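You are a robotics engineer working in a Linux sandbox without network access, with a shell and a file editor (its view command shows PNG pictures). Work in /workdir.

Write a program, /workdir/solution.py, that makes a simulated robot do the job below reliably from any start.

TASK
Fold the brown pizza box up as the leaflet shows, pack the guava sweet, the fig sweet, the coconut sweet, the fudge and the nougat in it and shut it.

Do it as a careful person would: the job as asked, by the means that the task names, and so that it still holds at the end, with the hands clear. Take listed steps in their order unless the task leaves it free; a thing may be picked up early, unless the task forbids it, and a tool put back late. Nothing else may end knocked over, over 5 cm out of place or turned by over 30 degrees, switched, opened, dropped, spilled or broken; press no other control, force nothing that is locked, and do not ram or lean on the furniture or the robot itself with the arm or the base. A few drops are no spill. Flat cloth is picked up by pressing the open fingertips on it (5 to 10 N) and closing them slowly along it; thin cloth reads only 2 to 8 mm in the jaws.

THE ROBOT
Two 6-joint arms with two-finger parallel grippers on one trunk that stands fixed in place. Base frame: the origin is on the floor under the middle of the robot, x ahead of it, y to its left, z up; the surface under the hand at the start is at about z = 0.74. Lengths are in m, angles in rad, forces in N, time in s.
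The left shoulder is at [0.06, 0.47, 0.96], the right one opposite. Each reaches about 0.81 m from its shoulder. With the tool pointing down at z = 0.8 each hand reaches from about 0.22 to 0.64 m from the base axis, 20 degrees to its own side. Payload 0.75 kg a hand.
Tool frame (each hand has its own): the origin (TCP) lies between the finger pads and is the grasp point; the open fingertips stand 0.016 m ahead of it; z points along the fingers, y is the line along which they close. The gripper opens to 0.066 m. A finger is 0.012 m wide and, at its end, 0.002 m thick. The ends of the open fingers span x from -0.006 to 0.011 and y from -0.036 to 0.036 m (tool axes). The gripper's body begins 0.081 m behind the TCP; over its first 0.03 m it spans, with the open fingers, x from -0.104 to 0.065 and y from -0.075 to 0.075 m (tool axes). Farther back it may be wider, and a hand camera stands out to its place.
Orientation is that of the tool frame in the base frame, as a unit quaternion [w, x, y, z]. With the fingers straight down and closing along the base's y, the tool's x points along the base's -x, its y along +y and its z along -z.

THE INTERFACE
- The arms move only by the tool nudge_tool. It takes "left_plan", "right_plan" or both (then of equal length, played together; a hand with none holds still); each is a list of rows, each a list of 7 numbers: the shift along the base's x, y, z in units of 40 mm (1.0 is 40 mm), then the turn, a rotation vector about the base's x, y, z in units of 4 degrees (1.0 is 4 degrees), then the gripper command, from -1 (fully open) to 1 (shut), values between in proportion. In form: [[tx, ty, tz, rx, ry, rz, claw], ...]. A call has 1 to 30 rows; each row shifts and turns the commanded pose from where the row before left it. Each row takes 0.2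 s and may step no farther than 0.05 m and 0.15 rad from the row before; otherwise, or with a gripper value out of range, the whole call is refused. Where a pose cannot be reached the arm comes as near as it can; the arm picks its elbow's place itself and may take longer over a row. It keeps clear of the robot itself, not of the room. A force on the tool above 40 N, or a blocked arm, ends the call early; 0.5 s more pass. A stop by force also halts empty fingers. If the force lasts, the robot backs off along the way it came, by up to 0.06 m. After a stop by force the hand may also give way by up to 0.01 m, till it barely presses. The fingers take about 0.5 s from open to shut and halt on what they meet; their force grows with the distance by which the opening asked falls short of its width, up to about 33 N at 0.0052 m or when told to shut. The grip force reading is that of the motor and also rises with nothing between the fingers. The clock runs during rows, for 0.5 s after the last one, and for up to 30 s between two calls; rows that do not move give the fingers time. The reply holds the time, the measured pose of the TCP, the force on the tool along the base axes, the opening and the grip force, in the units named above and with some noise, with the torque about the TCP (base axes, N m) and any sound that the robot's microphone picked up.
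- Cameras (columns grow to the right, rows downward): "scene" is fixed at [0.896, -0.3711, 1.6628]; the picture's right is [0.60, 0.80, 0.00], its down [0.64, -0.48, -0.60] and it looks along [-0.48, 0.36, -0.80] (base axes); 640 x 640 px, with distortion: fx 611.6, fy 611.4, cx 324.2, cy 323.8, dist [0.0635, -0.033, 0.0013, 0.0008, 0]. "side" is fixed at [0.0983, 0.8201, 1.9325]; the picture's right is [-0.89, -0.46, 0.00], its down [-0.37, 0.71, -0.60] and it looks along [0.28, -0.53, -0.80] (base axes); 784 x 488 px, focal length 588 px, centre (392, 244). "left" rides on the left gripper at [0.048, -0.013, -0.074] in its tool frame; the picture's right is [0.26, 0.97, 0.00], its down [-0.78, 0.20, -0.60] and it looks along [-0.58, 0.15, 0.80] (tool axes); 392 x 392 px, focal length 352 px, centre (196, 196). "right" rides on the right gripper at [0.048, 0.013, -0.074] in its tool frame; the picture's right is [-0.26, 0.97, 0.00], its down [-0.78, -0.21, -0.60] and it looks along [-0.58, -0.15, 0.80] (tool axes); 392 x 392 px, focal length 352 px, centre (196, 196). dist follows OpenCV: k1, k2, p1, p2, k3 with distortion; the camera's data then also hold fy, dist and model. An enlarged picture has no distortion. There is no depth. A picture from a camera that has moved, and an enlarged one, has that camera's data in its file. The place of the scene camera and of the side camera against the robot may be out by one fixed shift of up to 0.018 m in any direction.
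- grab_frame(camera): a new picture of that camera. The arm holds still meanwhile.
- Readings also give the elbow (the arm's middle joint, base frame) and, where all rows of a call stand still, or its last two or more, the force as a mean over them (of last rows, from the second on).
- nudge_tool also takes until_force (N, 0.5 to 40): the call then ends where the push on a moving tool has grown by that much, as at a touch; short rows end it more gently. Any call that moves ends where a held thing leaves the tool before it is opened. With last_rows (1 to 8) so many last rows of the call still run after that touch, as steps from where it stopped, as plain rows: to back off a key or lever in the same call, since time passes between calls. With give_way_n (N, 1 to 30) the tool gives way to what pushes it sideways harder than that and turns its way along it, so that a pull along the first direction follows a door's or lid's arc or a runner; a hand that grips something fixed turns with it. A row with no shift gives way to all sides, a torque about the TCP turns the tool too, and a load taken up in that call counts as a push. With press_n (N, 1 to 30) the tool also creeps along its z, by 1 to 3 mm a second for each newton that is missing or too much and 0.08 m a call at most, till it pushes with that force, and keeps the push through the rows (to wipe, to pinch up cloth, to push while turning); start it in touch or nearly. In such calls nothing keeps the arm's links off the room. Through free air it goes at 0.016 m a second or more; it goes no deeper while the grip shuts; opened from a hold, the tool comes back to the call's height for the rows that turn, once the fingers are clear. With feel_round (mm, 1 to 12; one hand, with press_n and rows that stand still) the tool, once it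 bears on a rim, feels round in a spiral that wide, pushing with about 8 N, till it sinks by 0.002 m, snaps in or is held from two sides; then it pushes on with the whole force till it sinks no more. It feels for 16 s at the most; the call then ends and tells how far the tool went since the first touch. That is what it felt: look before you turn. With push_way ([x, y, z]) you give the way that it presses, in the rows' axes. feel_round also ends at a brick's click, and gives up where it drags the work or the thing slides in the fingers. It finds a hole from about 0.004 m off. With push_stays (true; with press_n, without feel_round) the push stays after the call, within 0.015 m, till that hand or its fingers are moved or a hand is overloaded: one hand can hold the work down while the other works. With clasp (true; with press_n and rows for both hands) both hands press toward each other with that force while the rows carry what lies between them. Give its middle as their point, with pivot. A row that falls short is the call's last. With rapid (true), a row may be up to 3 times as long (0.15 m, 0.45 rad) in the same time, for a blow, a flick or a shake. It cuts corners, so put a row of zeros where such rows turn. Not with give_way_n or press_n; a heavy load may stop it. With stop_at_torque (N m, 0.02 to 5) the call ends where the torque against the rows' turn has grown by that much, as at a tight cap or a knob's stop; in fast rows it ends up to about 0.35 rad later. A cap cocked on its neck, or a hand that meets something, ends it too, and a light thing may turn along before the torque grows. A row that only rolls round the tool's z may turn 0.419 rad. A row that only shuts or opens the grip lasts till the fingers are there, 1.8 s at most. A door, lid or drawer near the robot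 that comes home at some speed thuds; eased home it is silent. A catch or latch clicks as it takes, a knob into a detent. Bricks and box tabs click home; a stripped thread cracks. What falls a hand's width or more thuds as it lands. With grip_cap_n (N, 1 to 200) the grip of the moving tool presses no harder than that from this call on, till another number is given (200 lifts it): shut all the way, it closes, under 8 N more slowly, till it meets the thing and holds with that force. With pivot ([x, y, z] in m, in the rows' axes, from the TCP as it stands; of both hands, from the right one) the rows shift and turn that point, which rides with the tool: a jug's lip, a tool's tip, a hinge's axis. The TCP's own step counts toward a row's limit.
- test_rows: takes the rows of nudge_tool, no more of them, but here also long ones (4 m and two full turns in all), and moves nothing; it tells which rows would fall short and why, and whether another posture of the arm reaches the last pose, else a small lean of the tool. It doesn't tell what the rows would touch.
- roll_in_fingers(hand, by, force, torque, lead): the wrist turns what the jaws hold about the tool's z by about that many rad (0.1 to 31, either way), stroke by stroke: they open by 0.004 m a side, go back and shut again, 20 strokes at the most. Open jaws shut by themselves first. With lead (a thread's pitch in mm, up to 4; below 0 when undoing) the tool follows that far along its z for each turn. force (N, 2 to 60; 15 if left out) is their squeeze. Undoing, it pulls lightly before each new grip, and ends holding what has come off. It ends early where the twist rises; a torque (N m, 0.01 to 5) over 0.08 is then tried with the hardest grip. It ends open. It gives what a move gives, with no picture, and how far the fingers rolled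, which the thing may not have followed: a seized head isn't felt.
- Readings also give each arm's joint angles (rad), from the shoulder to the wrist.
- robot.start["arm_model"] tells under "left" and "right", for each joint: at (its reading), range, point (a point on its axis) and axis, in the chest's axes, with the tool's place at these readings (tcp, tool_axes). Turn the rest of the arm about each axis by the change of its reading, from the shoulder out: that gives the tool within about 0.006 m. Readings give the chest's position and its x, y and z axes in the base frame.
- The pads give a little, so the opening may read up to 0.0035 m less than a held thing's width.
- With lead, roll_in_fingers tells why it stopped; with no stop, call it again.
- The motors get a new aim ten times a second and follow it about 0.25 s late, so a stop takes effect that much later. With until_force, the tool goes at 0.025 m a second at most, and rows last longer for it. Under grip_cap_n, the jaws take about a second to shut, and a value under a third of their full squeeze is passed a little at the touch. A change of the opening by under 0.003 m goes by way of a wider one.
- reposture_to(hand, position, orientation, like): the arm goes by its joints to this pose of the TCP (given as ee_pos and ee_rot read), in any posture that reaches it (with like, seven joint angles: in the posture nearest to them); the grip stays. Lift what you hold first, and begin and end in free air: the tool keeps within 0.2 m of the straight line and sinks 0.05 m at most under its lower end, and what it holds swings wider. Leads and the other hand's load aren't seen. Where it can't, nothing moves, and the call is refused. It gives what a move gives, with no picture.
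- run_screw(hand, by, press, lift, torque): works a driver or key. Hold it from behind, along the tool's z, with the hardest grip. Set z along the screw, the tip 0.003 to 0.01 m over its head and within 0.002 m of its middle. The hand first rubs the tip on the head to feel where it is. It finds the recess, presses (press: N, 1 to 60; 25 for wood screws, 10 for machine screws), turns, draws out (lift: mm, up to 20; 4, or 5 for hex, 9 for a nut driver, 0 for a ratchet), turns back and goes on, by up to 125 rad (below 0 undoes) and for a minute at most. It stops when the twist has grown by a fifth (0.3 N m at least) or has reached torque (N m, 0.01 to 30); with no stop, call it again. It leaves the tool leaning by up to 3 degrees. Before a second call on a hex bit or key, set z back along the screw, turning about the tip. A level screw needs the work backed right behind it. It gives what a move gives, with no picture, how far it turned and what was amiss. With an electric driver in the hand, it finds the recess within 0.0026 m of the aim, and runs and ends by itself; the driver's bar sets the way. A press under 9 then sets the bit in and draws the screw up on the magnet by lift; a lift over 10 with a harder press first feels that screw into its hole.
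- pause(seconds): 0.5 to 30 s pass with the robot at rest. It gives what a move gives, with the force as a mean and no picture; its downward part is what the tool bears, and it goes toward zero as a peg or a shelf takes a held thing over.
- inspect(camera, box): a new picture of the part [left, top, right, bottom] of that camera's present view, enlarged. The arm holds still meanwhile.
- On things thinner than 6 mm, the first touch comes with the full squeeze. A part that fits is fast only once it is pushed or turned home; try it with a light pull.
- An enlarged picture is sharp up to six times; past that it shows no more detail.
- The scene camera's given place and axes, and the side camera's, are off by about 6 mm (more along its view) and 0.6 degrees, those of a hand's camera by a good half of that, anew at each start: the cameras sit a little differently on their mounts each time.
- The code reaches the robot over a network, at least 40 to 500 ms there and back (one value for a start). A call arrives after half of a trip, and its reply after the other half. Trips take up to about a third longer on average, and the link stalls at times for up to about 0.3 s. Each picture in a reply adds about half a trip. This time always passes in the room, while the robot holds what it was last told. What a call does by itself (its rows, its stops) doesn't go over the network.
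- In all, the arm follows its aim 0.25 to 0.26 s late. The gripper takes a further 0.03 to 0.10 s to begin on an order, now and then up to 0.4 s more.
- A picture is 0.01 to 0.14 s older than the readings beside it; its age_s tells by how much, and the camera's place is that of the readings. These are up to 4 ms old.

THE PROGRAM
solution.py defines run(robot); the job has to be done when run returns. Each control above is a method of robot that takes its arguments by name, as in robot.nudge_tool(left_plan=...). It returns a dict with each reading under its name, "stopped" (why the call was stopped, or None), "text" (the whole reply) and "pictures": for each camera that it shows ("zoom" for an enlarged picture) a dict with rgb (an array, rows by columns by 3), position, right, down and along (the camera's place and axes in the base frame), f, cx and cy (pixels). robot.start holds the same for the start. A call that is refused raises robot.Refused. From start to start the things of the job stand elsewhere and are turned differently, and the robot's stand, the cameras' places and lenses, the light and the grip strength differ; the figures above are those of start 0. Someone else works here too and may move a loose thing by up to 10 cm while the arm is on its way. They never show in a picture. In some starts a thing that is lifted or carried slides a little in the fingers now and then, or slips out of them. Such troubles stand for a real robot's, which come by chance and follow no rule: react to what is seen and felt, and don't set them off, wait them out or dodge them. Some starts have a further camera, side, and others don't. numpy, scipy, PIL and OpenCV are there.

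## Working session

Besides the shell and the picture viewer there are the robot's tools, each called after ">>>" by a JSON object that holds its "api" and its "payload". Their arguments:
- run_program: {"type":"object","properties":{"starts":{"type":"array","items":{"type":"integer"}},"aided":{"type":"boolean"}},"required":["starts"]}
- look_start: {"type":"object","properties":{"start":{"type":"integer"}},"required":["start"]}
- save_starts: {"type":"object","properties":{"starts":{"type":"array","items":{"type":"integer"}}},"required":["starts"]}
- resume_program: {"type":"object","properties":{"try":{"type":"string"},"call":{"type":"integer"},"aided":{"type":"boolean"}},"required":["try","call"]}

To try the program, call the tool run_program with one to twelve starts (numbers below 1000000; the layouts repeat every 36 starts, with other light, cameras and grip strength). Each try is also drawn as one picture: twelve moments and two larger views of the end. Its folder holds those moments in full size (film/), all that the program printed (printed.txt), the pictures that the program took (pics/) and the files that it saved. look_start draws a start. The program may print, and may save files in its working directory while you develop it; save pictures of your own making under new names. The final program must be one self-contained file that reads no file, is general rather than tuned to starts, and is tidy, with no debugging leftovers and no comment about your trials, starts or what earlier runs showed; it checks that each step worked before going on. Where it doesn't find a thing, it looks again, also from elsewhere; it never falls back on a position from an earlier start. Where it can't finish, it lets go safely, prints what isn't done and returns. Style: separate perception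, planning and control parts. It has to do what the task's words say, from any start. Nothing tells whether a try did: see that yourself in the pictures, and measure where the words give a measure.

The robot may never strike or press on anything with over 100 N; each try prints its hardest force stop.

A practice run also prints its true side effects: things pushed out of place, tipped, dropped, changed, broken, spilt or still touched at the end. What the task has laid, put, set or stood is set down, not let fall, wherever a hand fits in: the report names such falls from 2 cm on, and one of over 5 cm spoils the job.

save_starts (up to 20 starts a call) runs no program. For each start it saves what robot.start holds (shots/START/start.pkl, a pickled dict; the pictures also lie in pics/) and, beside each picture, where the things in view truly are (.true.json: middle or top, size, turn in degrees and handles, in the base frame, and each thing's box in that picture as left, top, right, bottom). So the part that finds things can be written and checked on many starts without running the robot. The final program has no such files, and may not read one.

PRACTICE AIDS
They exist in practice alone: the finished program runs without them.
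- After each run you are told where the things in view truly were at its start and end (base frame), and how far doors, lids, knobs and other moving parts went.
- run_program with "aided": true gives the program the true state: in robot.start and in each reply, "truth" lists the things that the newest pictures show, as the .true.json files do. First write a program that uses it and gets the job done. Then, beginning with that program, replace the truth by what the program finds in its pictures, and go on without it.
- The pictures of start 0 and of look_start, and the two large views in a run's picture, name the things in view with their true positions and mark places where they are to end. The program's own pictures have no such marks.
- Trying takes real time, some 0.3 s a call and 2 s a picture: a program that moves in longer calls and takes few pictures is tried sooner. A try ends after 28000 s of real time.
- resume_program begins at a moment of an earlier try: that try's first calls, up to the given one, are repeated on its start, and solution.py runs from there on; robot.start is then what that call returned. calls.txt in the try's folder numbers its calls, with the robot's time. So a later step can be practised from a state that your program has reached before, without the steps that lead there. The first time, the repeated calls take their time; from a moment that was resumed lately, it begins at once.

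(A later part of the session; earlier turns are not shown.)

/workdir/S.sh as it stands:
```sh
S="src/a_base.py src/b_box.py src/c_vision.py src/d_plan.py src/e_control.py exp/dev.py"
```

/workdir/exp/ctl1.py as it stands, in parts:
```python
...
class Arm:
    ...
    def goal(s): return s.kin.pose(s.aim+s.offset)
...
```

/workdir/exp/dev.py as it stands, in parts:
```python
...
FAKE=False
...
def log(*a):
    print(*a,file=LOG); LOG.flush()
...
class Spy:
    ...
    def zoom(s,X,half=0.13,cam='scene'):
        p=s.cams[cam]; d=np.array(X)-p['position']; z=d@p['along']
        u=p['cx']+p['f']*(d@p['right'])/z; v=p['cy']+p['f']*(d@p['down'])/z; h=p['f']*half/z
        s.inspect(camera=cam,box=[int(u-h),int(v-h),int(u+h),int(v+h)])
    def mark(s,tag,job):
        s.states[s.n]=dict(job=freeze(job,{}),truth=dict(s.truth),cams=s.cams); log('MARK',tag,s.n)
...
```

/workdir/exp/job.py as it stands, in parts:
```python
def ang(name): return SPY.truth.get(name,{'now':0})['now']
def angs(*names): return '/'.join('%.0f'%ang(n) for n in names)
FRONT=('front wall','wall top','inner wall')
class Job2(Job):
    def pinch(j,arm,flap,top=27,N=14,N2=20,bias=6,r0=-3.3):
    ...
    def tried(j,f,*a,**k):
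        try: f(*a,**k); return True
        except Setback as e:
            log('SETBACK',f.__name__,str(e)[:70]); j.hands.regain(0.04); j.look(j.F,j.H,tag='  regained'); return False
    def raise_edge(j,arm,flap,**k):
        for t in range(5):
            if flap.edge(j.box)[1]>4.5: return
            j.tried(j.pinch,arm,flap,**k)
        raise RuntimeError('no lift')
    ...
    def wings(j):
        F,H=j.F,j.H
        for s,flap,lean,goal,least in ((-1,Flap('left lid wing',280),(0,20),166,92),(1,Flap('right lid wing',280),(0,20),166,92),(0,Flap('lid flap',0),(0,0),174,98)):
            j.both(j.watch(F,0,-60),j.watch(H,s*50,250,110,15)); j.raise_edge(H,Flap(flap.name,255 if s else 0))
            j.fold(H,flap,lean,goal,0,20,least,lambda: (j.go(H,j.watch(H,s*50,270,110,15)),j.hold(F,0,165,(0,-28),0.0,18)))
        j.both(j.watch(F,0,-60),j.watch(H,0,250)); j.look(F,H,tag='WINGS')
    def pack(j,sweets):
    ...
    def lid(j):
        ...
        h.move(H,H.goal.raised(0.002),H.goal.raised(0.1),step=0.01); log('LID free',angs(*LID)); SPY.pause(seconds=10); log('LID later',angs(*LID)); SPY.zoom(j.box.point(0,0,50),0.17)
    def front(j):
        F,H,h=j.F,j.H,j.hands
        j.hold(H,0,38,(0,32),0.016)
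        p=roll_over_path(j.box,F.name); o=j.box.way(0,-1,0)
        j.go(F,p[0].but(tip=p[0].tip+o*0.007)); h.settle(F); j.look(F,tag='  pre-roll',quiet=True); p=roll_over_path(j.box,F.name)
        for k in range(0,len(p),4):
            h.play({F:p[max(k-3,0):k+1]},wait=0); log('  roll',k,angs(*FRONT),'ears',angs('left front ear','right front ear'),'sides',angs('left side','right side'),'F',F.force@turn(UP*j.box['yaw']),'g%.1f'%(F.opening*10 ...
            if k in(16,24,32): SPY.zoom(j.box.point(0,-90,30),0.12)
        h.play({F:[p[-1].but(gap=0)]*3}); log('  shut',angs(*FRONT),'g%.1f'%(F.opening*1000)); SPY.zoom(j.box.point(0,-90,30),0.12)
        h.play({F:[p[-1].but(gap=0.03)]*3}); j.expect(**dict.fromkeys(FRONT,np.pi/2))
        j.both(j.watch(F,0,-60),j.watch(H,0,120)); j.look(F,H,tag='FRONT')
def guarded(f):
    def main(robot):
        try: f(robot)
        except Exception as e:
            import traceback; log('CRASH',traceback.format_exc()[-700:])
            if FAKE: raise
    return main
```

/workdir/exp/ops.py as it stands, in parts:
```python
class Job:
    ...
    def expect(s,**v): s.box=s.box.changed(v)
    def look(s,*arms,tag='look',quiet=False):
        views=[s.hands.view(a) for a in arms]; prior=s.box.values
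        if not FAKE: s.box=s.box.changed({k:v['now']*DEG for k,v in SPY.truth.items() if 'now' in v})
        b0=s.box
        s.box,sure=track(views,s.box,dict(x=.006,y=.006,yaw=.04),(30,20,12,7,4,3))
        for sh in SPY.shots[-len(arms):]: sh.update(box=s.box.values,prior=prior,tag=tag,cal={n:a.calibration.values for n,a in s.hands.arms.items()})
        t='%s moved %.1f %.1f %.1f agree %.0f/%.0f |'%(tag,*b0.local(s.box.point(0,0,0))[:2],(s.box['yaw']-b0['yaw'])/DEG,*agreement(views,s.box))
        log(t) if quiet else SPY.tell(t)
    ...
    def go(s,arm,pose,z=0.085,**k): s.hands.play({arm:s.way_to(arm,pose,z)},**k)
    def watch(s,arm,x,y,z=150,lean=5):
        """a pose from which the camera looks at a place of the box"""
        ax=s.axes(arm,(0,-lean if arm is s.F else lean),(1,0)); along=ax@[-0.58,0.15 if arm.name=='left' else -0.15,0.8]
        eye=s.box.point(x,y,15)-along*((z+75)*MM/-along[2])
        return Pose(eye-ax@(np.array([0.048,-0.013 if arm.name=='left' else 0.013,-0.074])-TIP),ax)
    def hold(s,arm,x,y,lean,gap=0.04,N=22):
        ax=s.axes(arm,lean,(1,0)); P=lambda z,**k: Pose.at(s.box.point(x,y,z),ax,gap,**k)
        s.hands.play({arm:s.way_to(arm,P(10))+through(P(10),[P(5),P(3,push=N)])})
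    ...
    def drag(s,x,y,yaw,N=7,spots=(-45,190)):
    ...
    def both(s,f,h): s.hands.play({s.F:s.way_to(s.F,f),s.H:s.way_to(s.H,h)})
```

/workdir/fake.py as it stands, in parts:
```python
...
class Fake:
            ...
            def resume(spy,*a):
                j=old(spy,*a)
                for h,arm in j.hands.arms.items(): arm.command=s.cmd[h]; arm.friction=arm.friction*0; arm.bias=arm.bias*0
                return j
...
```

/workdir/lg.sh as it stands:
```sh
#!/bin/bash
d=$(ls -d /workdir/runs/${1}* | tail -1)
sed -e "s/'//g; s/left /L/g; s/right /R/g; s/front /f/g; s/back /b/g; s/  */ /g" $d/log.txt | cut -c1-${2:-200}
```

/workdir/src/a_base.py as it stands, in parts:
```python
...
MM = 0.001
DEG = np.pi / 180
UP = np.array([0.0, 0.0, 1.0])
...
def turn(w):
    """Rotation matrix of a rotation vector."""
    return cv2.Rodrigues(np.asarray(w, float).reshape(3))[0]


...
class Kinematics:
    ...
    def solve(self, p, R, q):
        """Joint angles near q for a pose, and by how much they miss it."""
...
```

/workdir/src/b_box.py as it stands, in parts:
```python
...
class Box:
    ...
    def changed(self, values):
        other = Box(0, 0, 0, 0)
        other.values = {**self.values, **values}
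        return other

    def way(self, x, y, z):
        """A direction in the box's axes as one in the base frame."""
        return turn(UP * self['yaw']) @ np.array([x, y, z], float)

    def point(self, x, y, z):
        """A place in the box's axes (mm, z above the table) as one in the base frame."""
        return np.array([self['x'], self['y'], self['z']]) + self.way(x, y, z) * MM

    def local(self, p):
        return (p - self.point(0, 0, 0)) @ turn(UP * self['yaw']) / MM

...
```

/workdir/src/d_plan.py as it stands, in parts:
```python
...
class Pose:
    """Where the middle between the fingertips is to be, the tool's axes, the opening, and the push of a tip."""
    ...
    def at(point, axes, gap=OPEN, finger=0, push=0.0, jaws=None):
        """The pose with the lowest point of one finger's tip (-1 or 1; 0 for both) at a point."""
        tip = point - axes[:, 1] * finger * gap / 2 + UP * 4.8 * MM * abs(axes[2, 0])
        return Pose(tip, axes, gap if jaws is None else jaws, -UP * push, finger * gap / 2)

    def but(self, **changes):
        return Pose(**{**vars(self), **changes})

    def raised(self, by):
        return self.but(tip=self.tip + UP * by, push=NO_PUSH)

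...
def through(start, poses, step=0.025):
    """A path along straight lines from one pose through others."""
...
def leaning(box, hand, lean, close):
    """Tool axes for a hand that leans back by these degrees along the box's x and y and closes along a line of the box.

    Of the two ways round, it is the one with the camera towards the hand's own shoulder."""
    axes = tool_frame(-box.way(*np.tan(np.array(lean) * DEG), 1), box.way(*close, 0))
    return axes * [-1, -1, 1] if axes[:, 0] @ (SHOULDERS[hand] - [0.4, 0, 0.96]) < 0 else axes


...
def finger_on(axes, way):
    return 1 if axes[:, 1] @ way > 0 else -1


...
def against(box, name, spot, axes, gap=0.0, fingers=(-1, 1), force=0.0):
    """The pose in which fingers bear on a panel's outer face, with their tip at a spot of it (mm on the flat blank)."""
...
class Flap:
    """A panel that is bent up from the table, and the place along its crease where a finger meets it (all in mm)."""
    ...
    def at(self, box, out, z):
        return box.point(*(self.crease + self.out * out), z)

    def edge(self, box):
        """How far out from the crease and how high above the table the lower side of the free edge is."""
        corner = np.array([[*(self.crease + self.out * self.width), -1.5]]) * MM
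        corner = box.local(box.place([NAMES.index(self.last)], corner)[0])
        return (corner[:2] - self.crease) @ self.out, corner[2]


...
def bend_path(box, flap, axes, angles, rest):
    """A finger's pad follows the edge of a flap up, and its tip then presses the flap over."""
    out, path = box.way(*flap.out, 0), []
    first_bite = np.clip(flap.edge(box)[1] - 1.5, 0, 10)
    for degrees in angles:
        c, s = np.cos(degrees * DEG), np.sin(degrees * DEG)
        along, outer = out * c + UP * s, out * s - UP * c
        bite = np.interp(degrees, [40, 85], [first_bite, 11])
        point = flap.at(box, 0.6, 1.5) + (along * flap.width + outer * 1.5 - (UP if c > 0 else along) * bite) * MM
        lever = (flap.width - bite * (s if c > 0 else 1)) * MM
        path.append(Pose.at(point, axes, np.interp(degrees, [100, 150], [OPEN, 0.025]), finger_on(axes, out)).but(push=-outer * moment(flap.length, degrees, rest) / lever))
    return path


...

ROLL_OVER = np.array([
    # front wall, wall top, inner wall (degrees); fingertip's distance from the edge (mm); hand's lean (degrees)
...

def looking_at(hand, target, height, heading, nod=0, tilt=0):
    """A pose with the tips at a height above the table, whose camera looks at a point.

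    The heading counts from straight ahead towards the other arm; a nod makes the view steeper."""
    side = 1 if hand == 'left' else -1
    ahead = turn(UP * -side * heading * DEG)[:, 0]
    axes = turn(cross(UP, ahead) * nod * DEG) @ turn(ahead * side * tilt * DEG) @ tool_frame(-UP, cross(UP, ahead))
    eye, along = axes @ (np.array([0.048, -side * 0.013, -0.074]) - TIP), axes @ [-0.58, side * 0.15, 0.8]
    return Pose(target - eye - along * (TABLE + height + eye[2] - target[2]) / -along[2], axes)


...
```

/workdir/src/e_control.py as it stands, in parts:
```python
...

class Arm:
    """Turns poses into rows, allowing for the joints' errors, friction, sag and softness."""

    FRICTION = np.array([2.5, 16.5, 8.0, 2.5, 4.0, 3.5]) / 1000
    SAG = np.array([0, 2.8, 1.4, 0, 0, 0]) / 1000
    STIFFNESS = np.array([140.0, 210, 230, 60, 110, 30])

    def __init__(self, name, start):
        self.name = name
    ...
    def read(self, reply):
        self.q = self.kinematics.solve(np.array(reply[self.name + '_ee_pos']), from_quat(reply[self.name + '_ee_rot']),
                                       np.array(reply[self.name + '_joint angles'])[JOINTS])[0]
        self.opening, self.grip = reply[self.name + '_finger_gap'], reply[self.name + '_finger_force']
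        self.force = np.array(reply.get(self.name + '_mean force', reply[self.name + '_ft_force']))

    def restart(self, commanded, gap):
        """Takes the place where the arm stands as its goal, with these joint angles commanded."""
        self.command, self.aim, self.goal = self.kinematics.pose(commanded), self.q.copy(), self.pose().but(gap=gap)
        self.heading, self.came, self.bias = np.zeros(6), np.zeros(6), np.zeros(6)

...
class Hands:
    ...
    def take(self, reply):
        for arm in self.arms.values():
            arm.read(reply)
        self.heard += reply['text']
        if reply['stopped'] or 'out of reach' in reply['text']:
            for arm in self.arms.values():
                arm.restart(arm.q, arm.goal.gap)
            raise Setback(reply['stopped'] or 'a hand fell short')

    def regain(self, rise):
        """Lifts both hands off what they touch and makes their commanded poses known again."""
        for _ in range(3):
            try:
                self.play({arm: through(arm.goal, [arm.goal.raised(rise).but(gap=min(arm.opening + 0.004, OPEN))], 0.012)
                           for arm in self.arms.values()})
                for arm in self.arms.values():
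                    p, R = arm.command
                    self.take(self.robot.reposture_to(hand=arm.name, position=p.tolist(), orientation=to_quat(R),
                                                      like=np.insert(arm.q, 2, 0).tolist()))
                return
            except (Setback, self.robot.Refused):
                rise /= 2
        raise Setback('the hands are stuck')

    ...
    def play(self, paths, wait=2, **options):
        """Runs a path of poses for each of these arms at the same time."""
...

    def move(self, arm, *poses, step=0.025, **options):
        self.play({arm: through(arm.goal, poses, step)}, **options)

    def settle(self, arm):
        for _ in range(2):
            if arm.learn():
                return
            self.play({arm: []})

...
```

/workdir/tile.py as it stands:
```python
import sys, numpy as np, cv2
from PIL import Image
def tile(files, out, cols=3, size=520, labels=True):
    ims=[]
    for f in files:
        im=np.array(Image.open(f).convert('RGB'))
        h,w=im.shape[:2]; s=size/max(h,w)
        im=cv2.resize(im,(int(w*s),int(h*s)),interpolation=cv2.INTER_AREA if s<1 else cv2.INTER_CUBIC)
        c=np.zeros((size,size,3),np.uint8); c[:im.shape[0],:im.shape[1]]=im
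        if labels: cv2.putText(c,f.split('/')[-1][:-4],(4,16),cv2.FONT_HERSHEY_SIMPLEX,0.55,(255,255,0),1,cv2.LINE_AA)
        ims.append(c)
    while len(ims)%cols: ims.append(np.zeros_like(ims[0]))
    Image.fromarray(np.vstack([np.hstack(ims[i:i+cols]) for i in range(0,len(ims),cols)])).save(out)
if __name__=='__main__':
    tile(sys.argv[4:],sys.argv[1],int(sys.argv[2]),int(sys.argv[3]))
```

>>> {"api": "run_program", "payload": {"starts": [30,0,24], "aided": true}}

```text
start 30: the program ran to its end; ended at 348 s after 174 calls; force stops 0; side effects: none; picture: runs/026_start30/film.png
truly, at the start (base frame, m): brown pizza box middle [0.34, 0.019, 0.741], turned -178.0 degrees; guava sweet middle [0.309, 0.355, 0.753], turned -172.0 degrees; brown pizza box inside top [0.34, 0.017, 0.743], turned -178.0 degrees; fig sweet middle [0.333, 0.448, 0.754], turned -75.0 degrees; coconut sweet middle [0.545, 0.314, 0.751], turned -12.0 degrees; fudge middle [0.355, -0.457, 0.752], turned -75.0 degrees; nougat middle [0.451, -0.381, 0.752], turned -135.0 degrees; brown pizza box inner wall middle [0.335, 0.194, 0.741], turned to 0.0 degrees (shut 90.0, open 0.0); brown pizza box wall top middle [0.336, 0.167, 0.741], turned to -0.0 degrees (shut 90.0, open 0.0); brown pizza box front wall middle [0.337, 0.14, 0.741], turned to -0.0 degrees (shut 90.0, open 0.0); brown pizza box left front ear middle [0.452, 0.144, 0.741], turned to -0.0 degrees (shut 90.0, open 0.0); brown pizza box back wall middle [0.343, -0.102, 0.741], turned to -0.0 degrees (shut 90.0, open 0.0); brown pizza box lid middle [0.346, -0.217, 0.741], turned to 0.0 degrees (shut 90.0, open 0.0); brown pizza box right back ear middle [0.228, -0.104, 0.741], turned to 0.0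 degrees (shut 90.0, open 0.0); brown pizza box right lid wing middle [0.241, -0.223, 0.741], turned to 0.0 degrees (shut 90.0, open 0.0); brown pizza box right front ear middle [0.221, 0.138, 0.741], turned to -0.0 degrees (shut 90.0, open 0.0)
truly, at the end (base frame, m): brown pizza box middle [0.392, 0.022, 0.741], turned -180.0 degrees; guava sweet middle [0.309, 0.355, 0.753], turned -172.0 degrees; brown pizza box inside top [0.392, 0.021, 0.743], turned -180.0 degrees; fig sweet middle [0.333, 0.448, 0.754], turned -75.0 degrees; coconut sweet middle [0.545, 0.314, 0.751], turned -12.0 degrees; fudge middle [0.355, -0.457, 0.752], turned -75.0 degrees; nougat middle [0.451, -0.381, 0.752], turned -135.0 degrees; brown pizza box inner wall middle [0.391, 0.129, 0.802], turned to 31.0 degrees (shut 90.0, open 0.0); brown pizza box wall top middle [0.391, 0.148, 0.783], turned to 55.4 degrees (shut 90.0, open 0.0); brown pizza box lid middle [0.393, -0.214, 0.742], turned to -0.0 degrees (shut 90.0, open 0.0); brown pizza box front wall middle [0.391, 0.134, 0.761], turned to 51.9 degrees (shut 90.0, open 0.0); brown pizza box right front ear middle [0.328, 0.116, 0.767], turned to 88.8 degrees (shut 90.0, open 0.0); brown pizza box right lid wing middle [0.288, -0.218, 0.742], turned to 0.3 degrees (shut 90.0, open 0.0); brown pizza box lid flap middle [0.394, -0.325, 0.742], turned to 0.4 degrees (shut 90.0, open 0.0); brown pizza box left front ear middle [0.453, 0.116, 0.765], turned to 89.6 degrees (shut 90.0, open 0.0); brown pizza box left lid wing middle [0.499, -0.216, 0.742], turned to 0.3 degrees (shut 90.0, open 0.0)
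truly, parts that move: brown pizza box inner wall turns from 90 (shut) to 0 (open) degrees: 0 at the start, 0 to 58.9 on the way, 31 at the end; brown pizza box wall top turns from 90 (shut) to 0 (open) degrees: -0 at the start, -0 to 98.2 on the way, 55.4 at the end; brown pizza box front wall turns from 90 (shut) to 0 (open) degrees: -0 at the start, -0.2 to 90.6 on the way, 51.9 at the end; brown pizza box left front ear turns from 90 (shut) to 0 (open) degrees: -0 at the start, -74.5 to 166.8 on the way, 89.6 at the end; brown pizza box back wall turns from 90 (shut) to 0 (open) degrees: -0 at the start, -0.3 to 0.7 on the way, 0.1 at the end; brown pizza box lid turns from 90 (shut) to 0 (open) degrees: 0 at the start, 0 to 0.5 on the way, -0 at the end; brown pizza box right back ear turns from 90 (shut) to 0 (open) degrees: 0 at the start, -39.8 to 159.1 on the way, 85.9 at the end; brown pizza box right lid wing turns from 90 (shut) to 0 (open) degrees: 0 at the start, 0 to 0.3 on the way, 0.3 at the end

start 0: the program ran to its end; ended at 333 s after 174 calls; force stops 0; side effects: none; picture: runs/026_start0/film.png
truly, at the start (base frame, m): brown pizza box middle [0.454, 0.057, 0.741], turned -173.0 degrees; guava sweet middle [0.345, 0.392, 0.753], turned -28.0 degrees; brown pizza box inside top [0.454, 0.055, 0.743], turned -173.0 degrees; fig sweet middle [0.481, 0.362, 0.754], turned 159.0 degrees; coconut sweet middle [0.449, 0.479, 0.751], turned -16.0 degrees; fudge middle [0.4, -0.388, 0.752], turned -64.0 degrees; nougat middle [0.537, -0.393, 0.752], turned 78.0 degrees; brown pizza box right back ear middle [0.354, -0.076, 0.741], turned to 0.0 degrees (shut 90.0, open 0.0); brown pizza box right side middle [0.339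, 0.043, 0.741], turned to 0.0 degrees (shut 90.0, open 0.0); brown pizza box back wall middle [0.469, -0.063, 0.741], turned to -0.0 degrees (shut 90.0, open 0.0); brown pizza box right lid wing middle [0.378, -0.194, 0.741], turned to 0.0 degrees (shut 90.0, open 0.0); brown pizza box inner wall middle [0.433, 0.231, 0.741], turned to 0.0 degrees (shut 90.0, open 0.0); brown pizza box lid middle [0.483, -0.177, 0.741], turned to 0.0 degrees (shut 90.0, open 0.0); brown pizza box wall top middle [0.436, 0.204, 0.741], turned to -0.0 degrees (shut 90.0, open 0.0); brown pizza box front wall middle [0.439, 0.177, 0.741], turned to -0.0 degrees (shut 90.0, open 0.0); brown pizza box left front ear middle [0.554, 0.193, 0.741], turned to -0.0 degrees (shut 90.0, open 0.0)
truly, at the end (base frame, m): brown pizza box middle [0.392, 0.036, 0.741], turned -179.0 degrees; guava sweet middle [0.345, 0.392, 0.753], turned -28.0 degrees; brown pizza box inside top [0.392, 0.035, 0.743], turned -179.0 degrees; fig sweet middle [0.481, 0.362, 0.754], turned 159.0 degrees; coconut sweet middle [0.449, 0.479, 0.751], turned -16.0 degrees; fudge middle [0.4, -0.388, 0.752], turned -64.0 degrees; nougat middle [0.537, -0.393, 0.752], turned 78.0 degrees; brown pizza box inner wall middle [0.39, 0.211, 0.746], turned to 8.9 degrees (shut 90.0, open 0.0); brown pizza box lid middle [0.396, -0.2, 0.741], turned to -0.0 degrees (shut 90.0, open 0.0); brown pizza box wall top middle [0.39, 0.184, 0.742], turned to 1.1 degrees (shut 90.0, open 0.0); brown pizza box right front ear middle [0.327, 0.129, 0.767], turned to 88.7 degrees (shut 90.0, open 0.0); brown pizza box right lid wing middle [0.29, -0.205, 0.742], turned to 0.5 degrees (shut 90.0, open 0.0); brown pizza box front wall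 middle [0.39, 0.157, 0.742], turned to 0.0 degrees (shut 90.0, open 0.0); brown pizza box lid flap middle [0.398, -0.311, 0.742], turned to 0.4 degrees (shut 90.0, open 0.0); brown pizza box left front ear middle [0.452, 0.132, 0.765], turned to 87.8 degrees (shut 90.0, open 0.0); brown pizza box left lid wing middle [0.502, -0.202, 0.742], turned to 0.3 degrees (shut 90.0, open 0.0)
truly, parts that move: brown pizza box right back ear turns from 90 (shut) to 0 (open) degrees: 0 at the start, -31.1 to 165.3 on the way, 89.8 at the end; brown pizza box right side turns from 90 (shut) to 0 (open) degrees: 0 at the start, 0 to 147.5 on the way, 86.5 at the end; brown pizza box back wall turns from 90 (shut) to 0 (open) degrees: -0 at the start, -0.1 to 1.1 on the way, 0.1 at the end; brown pizza box right lid wing turns from 90 (shut) to 0 (open) degrees: 0 at the start, 0 to 0.5 on the way, 0.5 at the end; brown pizza box inner wall turns from 90 (shut) to 0 (open) degrees: 0 at the start, 0 to 29.9 on the way, 8.9 at the end; brown pizza box lid turns from 90 (shut) to 0 (open) degrees: 0 at the start, 0 to 0.3 on the way, -0 at the end; brown pizza box wall top turns from 90 (shut) to 0 (open) degrees: -0 at the start, -0 to 15.2 on the way, 1.1 at the end; brown pizza box front wall turns from 90 (shut) to 0 (open) degrees: -0 at the start, -0.2 to 0.2 on the way, 0 at the end

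start 24: the program ran to its end; ended at 404 s after 209 calls; force stops 0; side effects: sweets box inner is still touched; picture: runs/026_start24/film.png
truly, at the start (base frame, m): brown pizza box middle [0.428, 0.067, 0.741], turned 156.0 degrees; guava sweet middle [0.348, 0.291, 0.753], turned -148.0 degrees; brown pizza box inside top [0.427, 0.066, 0.743], turned 156.0 degrees; fig sweet middle [0.638, 0.283, 0.754], turned -86.0 degrees; coconut sweet middle [0.518, 0.377, 0.751], turned -144.0 degrees; fudge middle [0.313, -0.415, 0.752], turned -51.0 degrees; nougat middle [0.514, -0.437, 0.752], turned 17.0 degrees; brown pizza box lid middle [0.333, -0.149, 0.741], turned to 0.0 degrees (shut 90.0, open 0.0); brown pizza box back wall middle [0.379, -0.043, 0.741], turned to -0.0 degrees (shut 90.0, open 0.0); brown pizza box inner wall middle [0.498, 0.228, 0.741], turned to 0.0 degrees (shut 90.0, open 0.0); brown pizza box right lid wing middle [0.235, -0.11, 0.741], turned to 0.0 degrees (shut 90.0, open 0.0); brown pizza box wall top middle [0.488, 0.203, 0.741], turned to -0.0 degrees (shut 90.0, open 0.0); brown pizza box right back ear middle [0.274, 0.004, 0.741], turned to 0.0 degrees (shut 90.0, open 0.0); brown pizza box left lid wing middle [0.429, -0.195, 0.741], turned to 0.0 degrees (shut 90.0, open 0.0); brown pizza box right front ear middle [0.371, 0.226, 0.741], turned to -0.0 degrees (shut 90.0, open 0.0); brown pizza box front wall middle [0.477, 0.178, 0.741], turned to -0.0 degrees (shut 90.0, open 0.0)
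truly, at the end (base frame, m): brown pizza box middle [0.393, -0.002, 0.741], turned 178.0 degrees; guava sweet middle [0.348, 0.291, 0.753], turned -148.0 degrees; brown pizza box inside top [0.393, -0.004, 0.743], turned 178.0 degrees; fig sweet middle [0.638, 0.283, 0.754], turned -86.0 degrees; coconut sweet middle [0.518, 0.377, 0.751], turned -144.0 degrees; fudge middle [0.313, -0.415, 0.752], turned -51.0 degrees; nougat middle [0.514, -0.437, 0.752], turned 17.0 degrees; brown pizza box inner wall middle [0.398, 0.106, 0.807], turned to 16.6 degrees (shut 90.0, open 0.0); brown pizza box wall top middle [0.398, 0.121, 0.784], turned to 53.1 degrees (shut 90.0, open 0.0); brown pizza box front wall middle [0.398, 0.108, 0.761], turned to 55.0 degrees (shut 90.0, open 0.0); brown pizza box left front ear middle [0.459, 0.089, 0.765], turned to 88.8 degrees (shut 90.0, open 0.0); brown pizza box right front ear middle [0.334, 0.094, 0.767], turned to 89.2 degrees (shut 90.0, open 0.0); brown pizza box left side middle [0.484, -0.006, 0.766], turned to 91.6 degrees (shut 90.0, open 0.0); brown pizza box right side middle [0.301, 0.001, 0.766], turned to 87.3 degrees (shut 90.0, open 0.0); brown pizza box left back ear middle [0.454, -0.099, 0.765], turned to 88.4 degrees (shut 90.0, open 0.0); brown pizza box right back ear middle [0.324, -0.094, 0.767], turned to 86.3 degrees (shut 90.0, open 0.0)
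truly, parts that move: brown pizza box lid turns from 90 (shut) to 0 (open) degrees: 0 at the start, -0.1 to 0.1 on the way, 0 at the end; brown pizza box back wall turns from 90 (shut) to 0 (open) degrees: -0 at the start, -0.2 to 0.9 on the way, 0.1 at the end; brown pizza box inner wall turns from 90 (shut) to 0 (open) degrees: 0 at the start, 0 to 32.5 on the way, 16.6 at the end; brown pizza box right lid wing turns from 90 (shut) to 0 (open) degrees: 0 at the start, 0 to 0.3 on the way, 0.3 at the end; brown pizza box wall top turns from 90 (shut) to 0 (open) degrees: -0 at the start, -0 to 97.3 on the way, 53.1 at the end; brown pizza box right back ear turns from 90 (shut) to 0 (open) degrees: 0 at the start, -37.1 to 159.6 on the way, 86.3 at the end; brown pizza box left lid wing turns from 90 (shut) to 0 (open) degrees: 0 at the start, 0 to 0.6 on the way, 0.5 at the end; brown pizza box right front ear turns from 90 (shut) to 0 (open) degrees: -0 at the start, -37.2 to 165 on the way, 89.2 at the end
```

```bash
cd /workdir && ./lg.sh 026_start30 130 | grep "PINCH\|BENT\|^EAR \|STOP\|SETB\|roll \|NUDGE\|shut\|MARK\|CRASH\|click"; for s in 0 24; do echo; ./lg.sh 026_start$s 130 | grep "PINCH\|BENT\|^EAR \|STOP\|SETB\|roll [123][0-9]\|NUDGE\|shut\|CRASH\|click\|MARK fp"; done; python3 tile.py v/a.png 3 500 runs/026_start30/pics/*zoom.png
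```

```text
MARK dragged 33
PINCH Lside g58.6 | g57.8 F14,16 a3 | g57.4 F12,18 a14 | g55.0 F10,18 a36 SET 13
BENT Lside goal 150 top 159.7 F [ 5.7 -0.3 10.6] SET 92.4
PINCH Rside g53.8 | g53.5 F13,29 a3 | g53.0 F13,26 a14 | g51.7 F15,26 a34 SET 11
BENT Rside goal 150 top 149.6 F [-0.9 -5.9 7.6] SET 87.2
MARK sides 77
EAR Lbear from -39 goal 168 9/92 46/92 161/83 SET 87/83
EAR Rbear from -17 goal 168 17/87 56/87 159/75 SET 86/75
EAR Lfear from -39 goal 163 9/83 49/83 167/80 SET 90/80
EAR Rfear from -17 goal 163 20/75 52/75 163/75 SET 89/75
NUDGE Lside 80 92.0 91.9
NUDGE Rside 75 92.0 87.7
MARK ears 138
PINCH wall top g56.8 | g56.5 F11,23 a2/2 | g56.0 F12,25 a7/7 | g53.5 F16,26 a30/16 SET 10/2
MARK fpinched 150
 pre-roll moved 0.0 0.0 0.0 agree 0/0 |
 roll 0 0/2/10 ears 90/89 sides 92/88 F [ 5.5 -2.6 2.4] g0.0
 roll 4 11/8/18 ears 90/89 sides 92/88 F [-0.9 -0.6 -5.2] g0.0
 roll 8 36/11/22 ears 90/89 sides 92/88 F [ 0.2 -1.8 -5.7] g0.0
 roll 12 66/11/22 ears 90/89 sides 92/88 F [ 3.8 -5.5 2.4] g13.8
 roll 16 90/10/19 ears 90/90 sides 92/88 F [ 3.7 -4.9 3.9] g52.0
 roll 20 91/35/29 ears 90/90 sides 92/88 F [ 3.9 -6.4 6.8] g52.0
 roll 24 90/56/29 ears 90/90 sides 92/88 F [ 4.3 -3.5 6.7] g38.9
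 roll 28 90/78/31 ears 90/90 sides 92/89 F [ 4.3 -3.5 4.4] g34.0
 roll 32 90/98/32 ears 90/90 sides 92/90 F [ 6. -8.7 9.5] g25.3
 roll 36 90/98/59 ears 90/90 sides 92/90 F [ 7.9 -10. 13.1] g16.1
 shut 90/97/59 g15.6
MARK f174

PINCH Lside g57.2 | g56.4 F17,17 a3 | g56.0 F15,18 a14 | g54.2 F12,20 a35 SET 12
BENT Lside goal 150 top 159.1 F [ 5.2 -0.8 8.7] SET 91.6
PINCH Rside g62.0 | g61.8 F12,29 a5 | g61.2 F13,26 a16 | g58.4 F13,24 a39 SET 14
BENT Rside goal 150 top 147.5 F [-3. -2. 9.8] SET 86.1
EAR Lbear from -37 goal 168 8/91 50/91 165/82 SET 89/82
EAR Rbear from -13 goal 168 34/88 69/88 165/79 SET 90/74
EAR Lfear from -37 goal 163 1/82 41/82 163/78 SET 88/78
EAR Rfear from -13 goal 163 14/74 50/74 165/74 SET 89/74
NUDGE Lside 78 92.0 91.9
NUDGE Rside 74 92.0 86.5
PINCH wall top g56.8 | g56.6 F13,24 a2/1 | g56.0 F16,25 a7/7 | g53.6 F16,27 a15/30 SET 1/9
MARK fpinched 150
 roll 12 0/1/9 ears 88/89 sides 92/86 F [ 5.1 -4.4 1.9] g14.4
 roll 16 0/1/9 ears 88/89 sides 92/86 F [ 5.1 -4.3 1.8] g51.6
 roll 20 0/1/9 ears 88/89 sides 92/86 F [ 5.3 -4.2 3.3] g51.6
 roll 24 0/1/9 ears 88/89 sides 92/86 F [ 5.9 -4.6 1.3] g38.4
 roll 28 0/1/9 ears 88/89 sides 92/86 F [ 5. -5.3 1.6] g33.6
 roll 32 0/1/9 ears 88/89 sides 92/86 F [ 4.5 -5.3 1.6] g24.6
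 roll 36 0/1/9 ears 88/89 sides 92/86 F [ 5.4 -5.8 1.8] g14.8
 shut 0/1/9 g0.0

PINCH Lside g0.0 LOST SET -0
PINCH Lside g55.0 | g53.8 F16,19 a3 | g53.4 F13,20 a13 | g25.0 F-2,23 a3 SET 3
PINCH Lside g57.3 | g56.6 F8,18 a6 | g56.2 F16,20 a16 | g54.2 F11,22 a39 SET 14
BENT Lside goal 150 top 159.6 F [6.1 0.5 8.8] SET 92.0
PINCH Rside g58.5 | g47.6 F7,22 a-0 LOST SET 0
PINCH Rside g59.3 | g42.5 F5,22 a-0 LOST SET 0
PINCH Rside g64.0 | g64.0 F10,30 a5 | g63.2 F12,26 a17 | g60.1 F12,26 a41 SET 16
BENT Rside goal 150 top 148.9 F [-3.8 -4.3 8.7] SET 86.9
EAR Lbear from -39 goal 168 8/92 47/92 164/82 SET 89/82
EAR Rbear from -16 goal 168 21/87 59/87 160/75 SET 87/74
EAR Lfear from -38 goal 163 -2/83 42/83 164/80 SET 89/80
EAR Rfear from -16 goal 163 15/74 48/74 165/76 SET 89/76
NUDGE Lside 80 92.0 91.9
NUDGE Rside 76 92.0 87.3
PINCH wall top g55.0 | g54.2 F15,27 a1/2 | g53.8 F14,25 a7/7 | g51.9 F17,29 a29/15 SET 8/1
MARK fpinched 188
 roll 12 68/10/20 ears 89/89 sides 92/87 F [ 4.4 -5.7 2.8] g13.7
 roll 16 90/11/20 ears 90/90 sides 92/87 F [ 3.6 -5.8 5. ] g52.3
 roll 20 91/42/27 ears 90/90 sides 92/87 F [ 5.4 -6.6 5.9] g52.3
 roll 24 90/65/27 ears 90/90 sides 92/87 F [ 6.7 -6.5 6.3] g39.4
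 roll 28 90/85/29 ears 90/90 sides 92/87 F [ 4.1 -4.8 5.6] g33.9
STOPPED #203 stopped in row 4 (Lhand): the held thing Lthe tool; the commanded pose is now the measured one
SETBACK fstopped in row 4 (Lhand): the held thing Lthe tool; the comman
```

View /workdir/v/a.png

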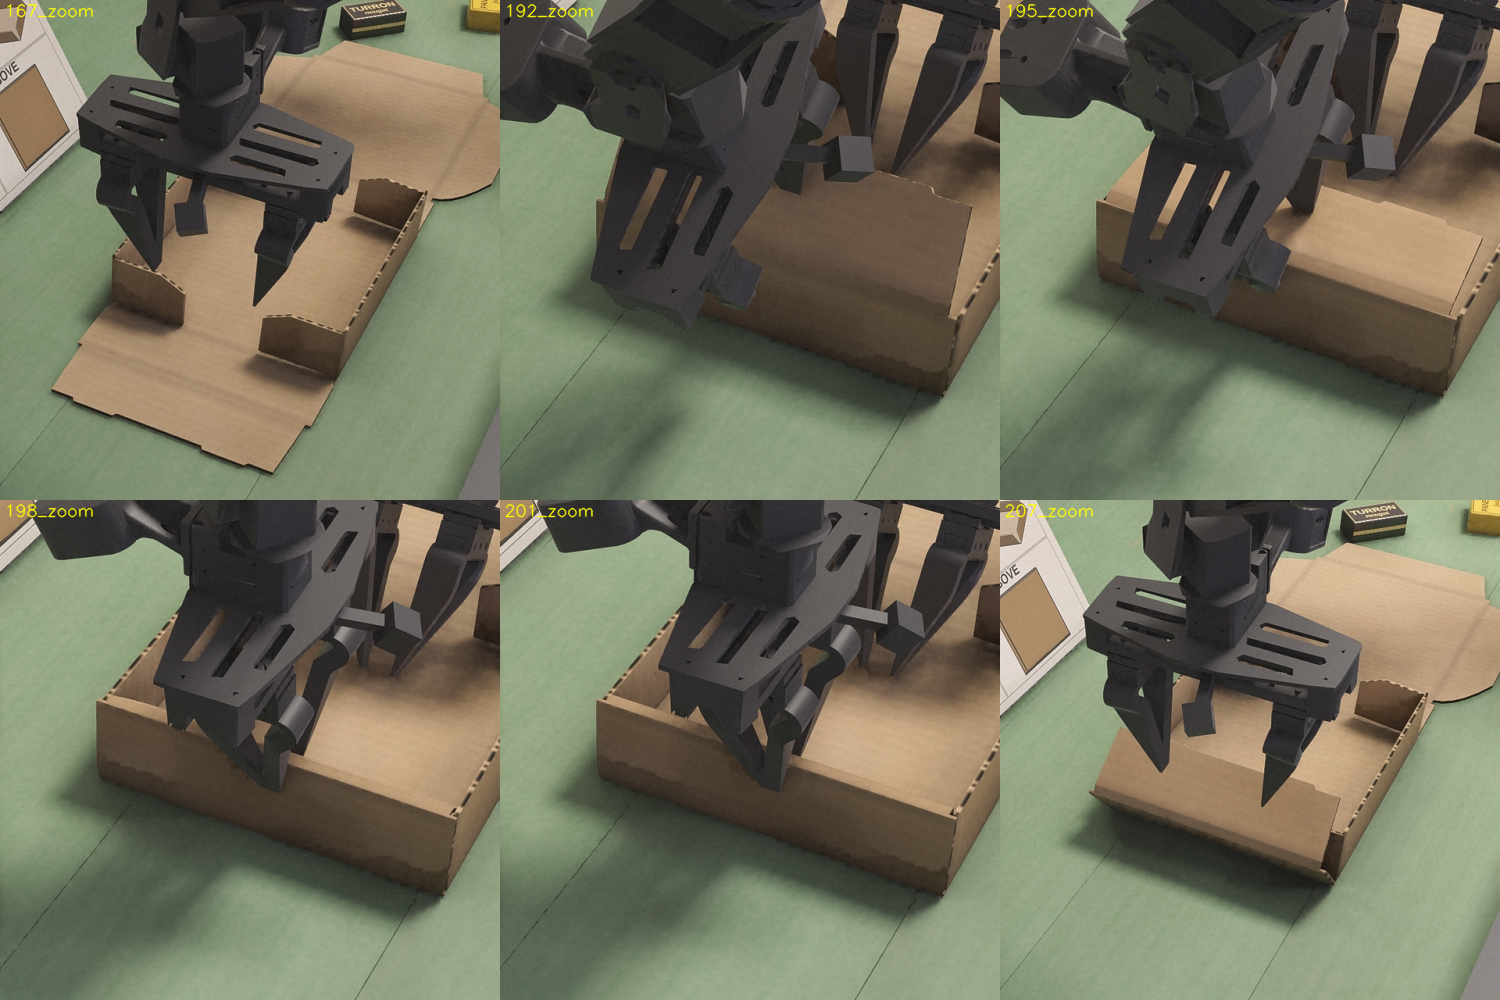

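```bash
cd /workdir && python3 - <<'E'
s=open('src/d_plan.py').read()
a=s.index('ROLL_OVER ='); b=s.index('def looking_at')
s=s[:a]+'''FRONT = ('front wall', 'wall top', 'inner wall')
ROLL_OVER = np.array([
    # front wall, wall top, inner wall (degrees); fingertip's distance from the edge (mm); hand's lean (degrees)
    (4, 5, 12, 16, 30), (18, 9, 18, 16, 30), (40, 11, 21, 16, 30), (66, 11, 22, 16, 30), (90, 12, 22, 17, 30),
    (90, 35, 29, 17, 30), (90, 58, 30, 15, 26), (90, 80, 31, 12, 15), (90, 97, 35, 9, 6), (90, 97, 55, 7, 2),
    (90, 95, 75, 6, 0), (90, 90, 90, 6, 0)], float)


def roll_over_path(box, hand):
    """One finger slides under the front wall's end and rolls it up and over; the other then backs the wall."""
    out, flap, path = box.way(0, -1, 0), Flap('wall top', 0, 'inner wall'), []
    for place in np.arange(0, len(ROLL_OVER) - 0.9, 1 / 4):
        *angles, bite, lean = (np.interp(place, np.arange(len(ROLL_OVER)), column) for column in ROLL_OVER.T)
        state = box.changed({name: max(a * DEG, min(box[name], a * DEG + 45 * DEG * (place < 5)))
                             for name, a in zip(FRONT, angles)})
        axes = leaning(box, hand, (0, -lean), (0, 1))
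        inner, total = -finger_on(axes, out), sum(state[name] for name in FRONT) / DEG
        if total < 80:
            along_back = axes[:, 2] * np.cos(19.4 * DEG) - axes[:, 1] * inner * np.sin(19.4 * DEG)
            path.append(Pose(flap.at(box, *flap.edge(state)) + (along_back * bite - axes[:, 1] * inner * 1.5) * MM, axes, 0.0))
            continue
        pose = against(state, 'inner wall', (0, -196.5 + bite), axes, 0.0, (inner,), 3.0)
        backing = ((box.point(0, -98.6, 0) - pose.tip) @ out) / abs(axes[:, 1] @ out)
        gap = np.interp(total, [85, 130, 160, 184], [0, 0.052, 0.052, backing])
        path.append(Pose(pose.tip - axes[:, 1] * inner * gap / 2, axes, gap, pose.push * np.interp(total, [200, 235], [1, 0]),
                         inner * gap / 2))
    edge_out, edge_z = flap.edge(box)
    low = np.clip(edge_z - 9, 1, box.local(path[0].tip)[2])
    lead_in = [path[0].but(tip=flap.at(box, edge_out + 7, low)), path[0].but(tip=flap.at(box, edge_out - 9, low))]
    return lead_in[:1] + through(lead_in[0], [lead_in[1], path[0]], 0.005) + path[1:]


'''+s[b:]
s=s.replace("point = flap.at(box, 0.6, 1.5) + (along","point = flap.at(box, np.interp(degrees, [35, 60], [-1.5, 0.6]), 1.5) + (along")
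open('src/d_plan.py','w').write(s)

s=open('src/e_control.py').read()
s=s.replace('''class Arm:''','''class Slip(Setback):
    """The jaws have lost what they pressed on."""


class Arm:''',1)
s=s.replace('''        if reply['stopped'] or 'out of reach' in reply['text']:
''','''        if 'held thing' in (reply['stopped'] or ''):
            for arm in self.arms.values():
                arm.command = arm.kinematics.pose(arm.q)
            raise Slip(reply['stopped'])
        if reply['stopped'] or 'out of reach' in reply['text']:
''')
s=s.replace('''        for _ in range(3):
            try:
                self.play({arm: through(arm.goal, [arm.goal.raised(rise)''','''        for arm in self.arms.values():
            arm.restart(arm.kinematics.solve(*arm.command, arm.q)[0], arm.goal.gap)
        for _ in range(3):
            try:
                self.play({arm: through(arm.goal, [arm.goal.raised(rise)''')
s=s.replace('''    def move(self, arm,''','''    def persist(self, arm, path, **options):
        """Runs a path in short parts, and goes on where card shifts between the jaws."""
        for first in range(0, len(path), 3):
            paths = {arm: path[first:first + 3]}
            for _ in range(3):
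                try:
                    self.play(paths, wait=0, **options)
                    break
                except Slip:
                    paths = {each: [] for each in self.arms.values()}

    def move(self, arm,''')
open('src/e_control.py','w').write(s)

s=open('exp/job.py').read()
a=s.index("    def front(j)"); b=s.index("def guarded")
s=s[:a]+'''    def front(j):
        F,H,h=j.F,j.H,j.hands
        j.hold(H,0,38,(0,32),0.016); j.go(F,j.watch(F,0,-160,90,22)); j.look(F,tag='  pre-roll',quiet=True)
        p=roll_over_path(j.box,F.name); j.go(F,p[0],z=0.05); h.settle(F); n=len(p); h.heard=''
        st=lambda: '%s ears %s F %s g%.1f z%.0f'%(angs(*FRONT),angs('left front ear','right front ear'),F.force@turn(UP*j.box['yaw']),F.opening*1000,j.box.local(F.pose().tip)[2])
        h.play({F:p[1:n-40]},wait=0); log('  roll',st()); h.play({F:p[n-40:n-21]},wait=0); log('  roll',st())
        for k in range(n-21,n,3):
            h.persist(F,p[k:k+3]); log('  roll',k+2-n,st())
        SPY.zoom(j.box.point(0,-90,30),0.12)
        for dz in (0,0.002,-0.002,0.003):
            h.persist(F,[p[-1].raised(dz).but(gap=0)]*3); log('  shut',dz,st(),'click' in h.heard)
            if 'click' in h.heard: break
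        SPY.zoom(j.box.point(0,-90,30),0.12)
        h.persist(F,[p[-1].but(gap=0.03)]*3); j.expect(**dict.fromkeys(FRONT,np.pi/2))
        j.both(j.watch(F,0,-60),j.watch(H,0,120)); j.look(F,H,tag='FRONT')
'''+s[b:]
s=s.replace("FRONT=('front wall','wall top','inner wall')\n","")
s=s.replace("""        for t in range(5):
            if flap.edge(j.box)[1]>4.5: return
            j.tried(j.pinch,arm,flap,**k)""","""        for r0 in (-3.3,-3.7,-2.9,-3.5,-3.1,-4.0,None):
            if flap.edge(j.box)[1]>5.5: return
            if r0: j.tried(j.pinch,arm,flap,r0=r0,**k)""")
open('exp/job.py','w').write(s)
E
cat > exp/e20.py <<'E'
@guarded
def main(robot):
    global JOB
    JOB=j=robot.resume('026_start30',150); h=j.hands; F,H=j.F,j.H
    sweets={k:v for k,v in pickle.load(open('/workdir/layouts.pkl','rb'))[30].items() if k in('guava sweet','fig sweet','coconut sweet','fudge','nougat')}
    for t in range(2):
        j.tried(j.front); robot.zoom(j.box.point(0,0,0),0.2); robot.mark('front',j)
        if FAKE or ang('inner wall')>75: break
    else: return
    j.drag(0.398,0.10,np.pi); j.wings(); robot.mark('wings',j)
    j.drag(0.36,0.01,np.pi); j.pack(sweets); robot.zoom(j.box.point(0,80,0),0.25); robot.mark('packed',j)
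    j.lid()
E
. ./S.sh; ./mk.sh $S exp/ops.py exp/job.py exp/e20.py; python3 fake.py 30 026_start30 150 | cut -c1-150; grep "PACK F\|SETB\|  roll" /tmp/fake/log.txt | cut -c1-100
```

```text
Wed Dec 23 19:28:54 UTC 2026
pre-roll                     NEAR 160 {'hands rails-blob': 18}
                             NEAR 171 {'hands rails-blob': 19}
pre-bend                     NEAR 196 {'hands blob-blob': 13}
pre-bend                     NEAR 215 {'hands blob-blob': 13}
pre-bend                     NEAR 234 {'hands blob-rails': 9}
                             NEAR 236 {'hands blob-rails': 10}
lifted                       NEAR 294 {'right body-table': 28}
time 381.09999999999997 calls 311
  roll -0/2/10 ears 90/89 F [-0.1 -0.7  0.2] g0.0 z34
  roll -0/2/10 ears 90/89 F [-0.1 -0.7  0.2] g46.6 z49
  roll -19 -0/2/10 ears 90/89 F [-0.1 -0.7  0.2] g42.7 z41
  roll -16 -0/2/10 ears 90/89 F [-0.1 -0.7  0.2] g41.0 z32
  roll -13 -0/2/10 ears 90/89 F [-0.1 -0.7  0.2] g37.0 z24
  roll -10 -0/2/10 ears 90/89 F [-0.1 -0.7  0.2] g30.8 z17
  roll -7 -0/2/10 ears 90/89 F [-0.1 -0.7  0.2] g23.0 z13
  roll -4 -0/2/10 ears 90/89 F [-0.1 -0.7  0.2] g15.7 z11
  roll -1 -0/2/10 ears 90/89 F [-0.1 -0.7  0.2] g10.6 z10
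```

>>> {"api": "resume_program", "payload": {"try": "026_start30", "call": 150, "aided": true}}

```text
start 30: the program ran to its end; ended at 405 s after 52 calls; force stops 1, the hardest at 46 N; side effects: none; picture: runs/027_start30/film.png
truly, at the start (base frame, m): brown pizza box middle [0.34, 0.019, 0.741], turned -178.0 degrees; guava sweet middle [0.309, 0.355, 0.753], turned -172.0 degrees; brown pizza box inside top [0.34, 0.017, 0.743], turned -178.0 degrees; fig sweet middle [0.333, 0.448, 0.754], turned -75.0 degrees; coconut sweet middle [0.545, 0.314, 0.751], turned -12.0 degrees; fudge middle [0.355, -0.457, 0.752], turned -75.0 degrees; nougat middle [0.451, -0.381, 0.752], turned -135.0 degrees; brown pizza box inner wall middle [0.335, 0.194, 0.741], turned to 0.0 degrees (shut 90.0, open 0.0); brown pizza box wall top middle [0.336, 0.167, 0.741], turned to -0.0 degrees (shut 90.0, open 0.0); brown pizza box front wall middle [0.337, 0.14, 0.741], turned to -0.0 degrees (shut 90.0, open 0.0); brown pizza box left front ear middle [0.452, 0.144, 0.741], turned to -0.0 degrees (shut 90.0, open 0.0); brown pizza box back wall middle [0.343, -0.102, 0.741], turned to -0.0 degrees (shut 90.0, open 0.0); brown pizza box lid middle [0.346, -0.217, 0.741], turned to 0.0 degrees (shut 90.0, open 0.0); brown pizza box right back ear middle [0.228, -0.104, 0.741], turned to 0.0 degrees (shut 90.0, open 0.0); brown pizza box right lid wing middle [0.241, -0.223, 0.741], turned to 0.0 degrees (shut 90.0, open 0.0); brown pizza box right front ear middle [0.221, 0.138, 0.741], turned to -0.0 degrees (shut 90.0, open 0.0)
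truly, at the end (base frame, m): brown pizza box middle [0.395, 0.009, 0.741], turned 179.0 degrees; guava sweet middle [0.309, 0.355, 0.753], turned -172.0 degrees; brown pizza box inside top [0.395, 0.007, 0.743], turned 179.0 degrees; fig sweet middle [0.333, 0.448, 0.754], turned -75.0 degrees; coconut sweet middle [0.545, 0.314, 0.751], turned -12.0 degrees; fudge middle [0.355, -0.457, 0.752], turned -75.0 degrees; nougat middle [0.453, -0.386, 0.752], turned -143.0 degrees; brown pizza box inner wall middle [0.396, 0.123, 0.806], turned to 33.6 degrees (shut 90.0, open 0.0); brown pizza box wall top middle [0.396, 0.135, 0.783], turned to 35.9 degrees (shut 90.0, open 0.0); brown pizza box right back ear middle [0.328, -0.086, 0.767], turned to 85.8 degrees (shut 90.0, open 0.0); brown pizza box left back ear middle [0.458, -0.087, 0.765], turned to 87.1 degrees (shut 90.0, open 0.0); brown pizza box front wall middle [0.396, 0.12, 0.761], turned to 52.0 degrees (shut 90.0, open 0.0); brown pizza box back wall middle [0.394, -0.112, 0.742], turned to 0.1 degrees (shut 90.0, open 0.0); brown pizza box left front ear middle [0.458, 0.101, 0.765], turned to 90.4 degrees (shut 90.0, open 0.0); brown pizza box right side middle [0.302, 0.009, 0.766], turned to 87.4 degrees (shut 90.0, open 0.0); brown pizza box left side middle [0.486, 0.008, 0.766], turned to 91.4 degrees (shut 90.0, open 0.0)
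truly, parts that move: brown pizza box inner wall turns from 90 (shut) to 0 (open) degrees: 0 at the start, 0 to 61.9 on the way, 33.6 at the end; brown pizza box wall top turns from 90 (shut) to 0 (open) degrees: -0 at the start, -0 to 98 on the way, 35.9 at the end; brown pizza box front wall turns from 90 (shut) to 0 (open) degrees: -0 at the start, -0.2 to 90.5 on the way, 52 at the end; brown pizza box left front ear turns from 90 (shut) to 0 (open) degrees: -0 at the start, -74.5 to 166.8 on the way, 90.4 at the end; brown pizza box back wall turns from 90 (shut) to 0 (open) degrees: -0 at the start, -0.3 to 0.7 on the way, 0.1 at the end; brown pizza box lid turns from 90 (shut) to 0 (open) degrees: 0 at the start, -0.1 to 0.5 on the way, -0 at the end; brown pizza box right back ear turns from 90 (shut) to 0 (open) degrees: 0 at the start, -39.8 to 159.1 on the way, 85.8 at the end; brown pizza box right lid wing turns from 90 (shut) to 0 (open) degrees: 0 at the start, 0 to 0.3 on the way, 0.3 at the end
```

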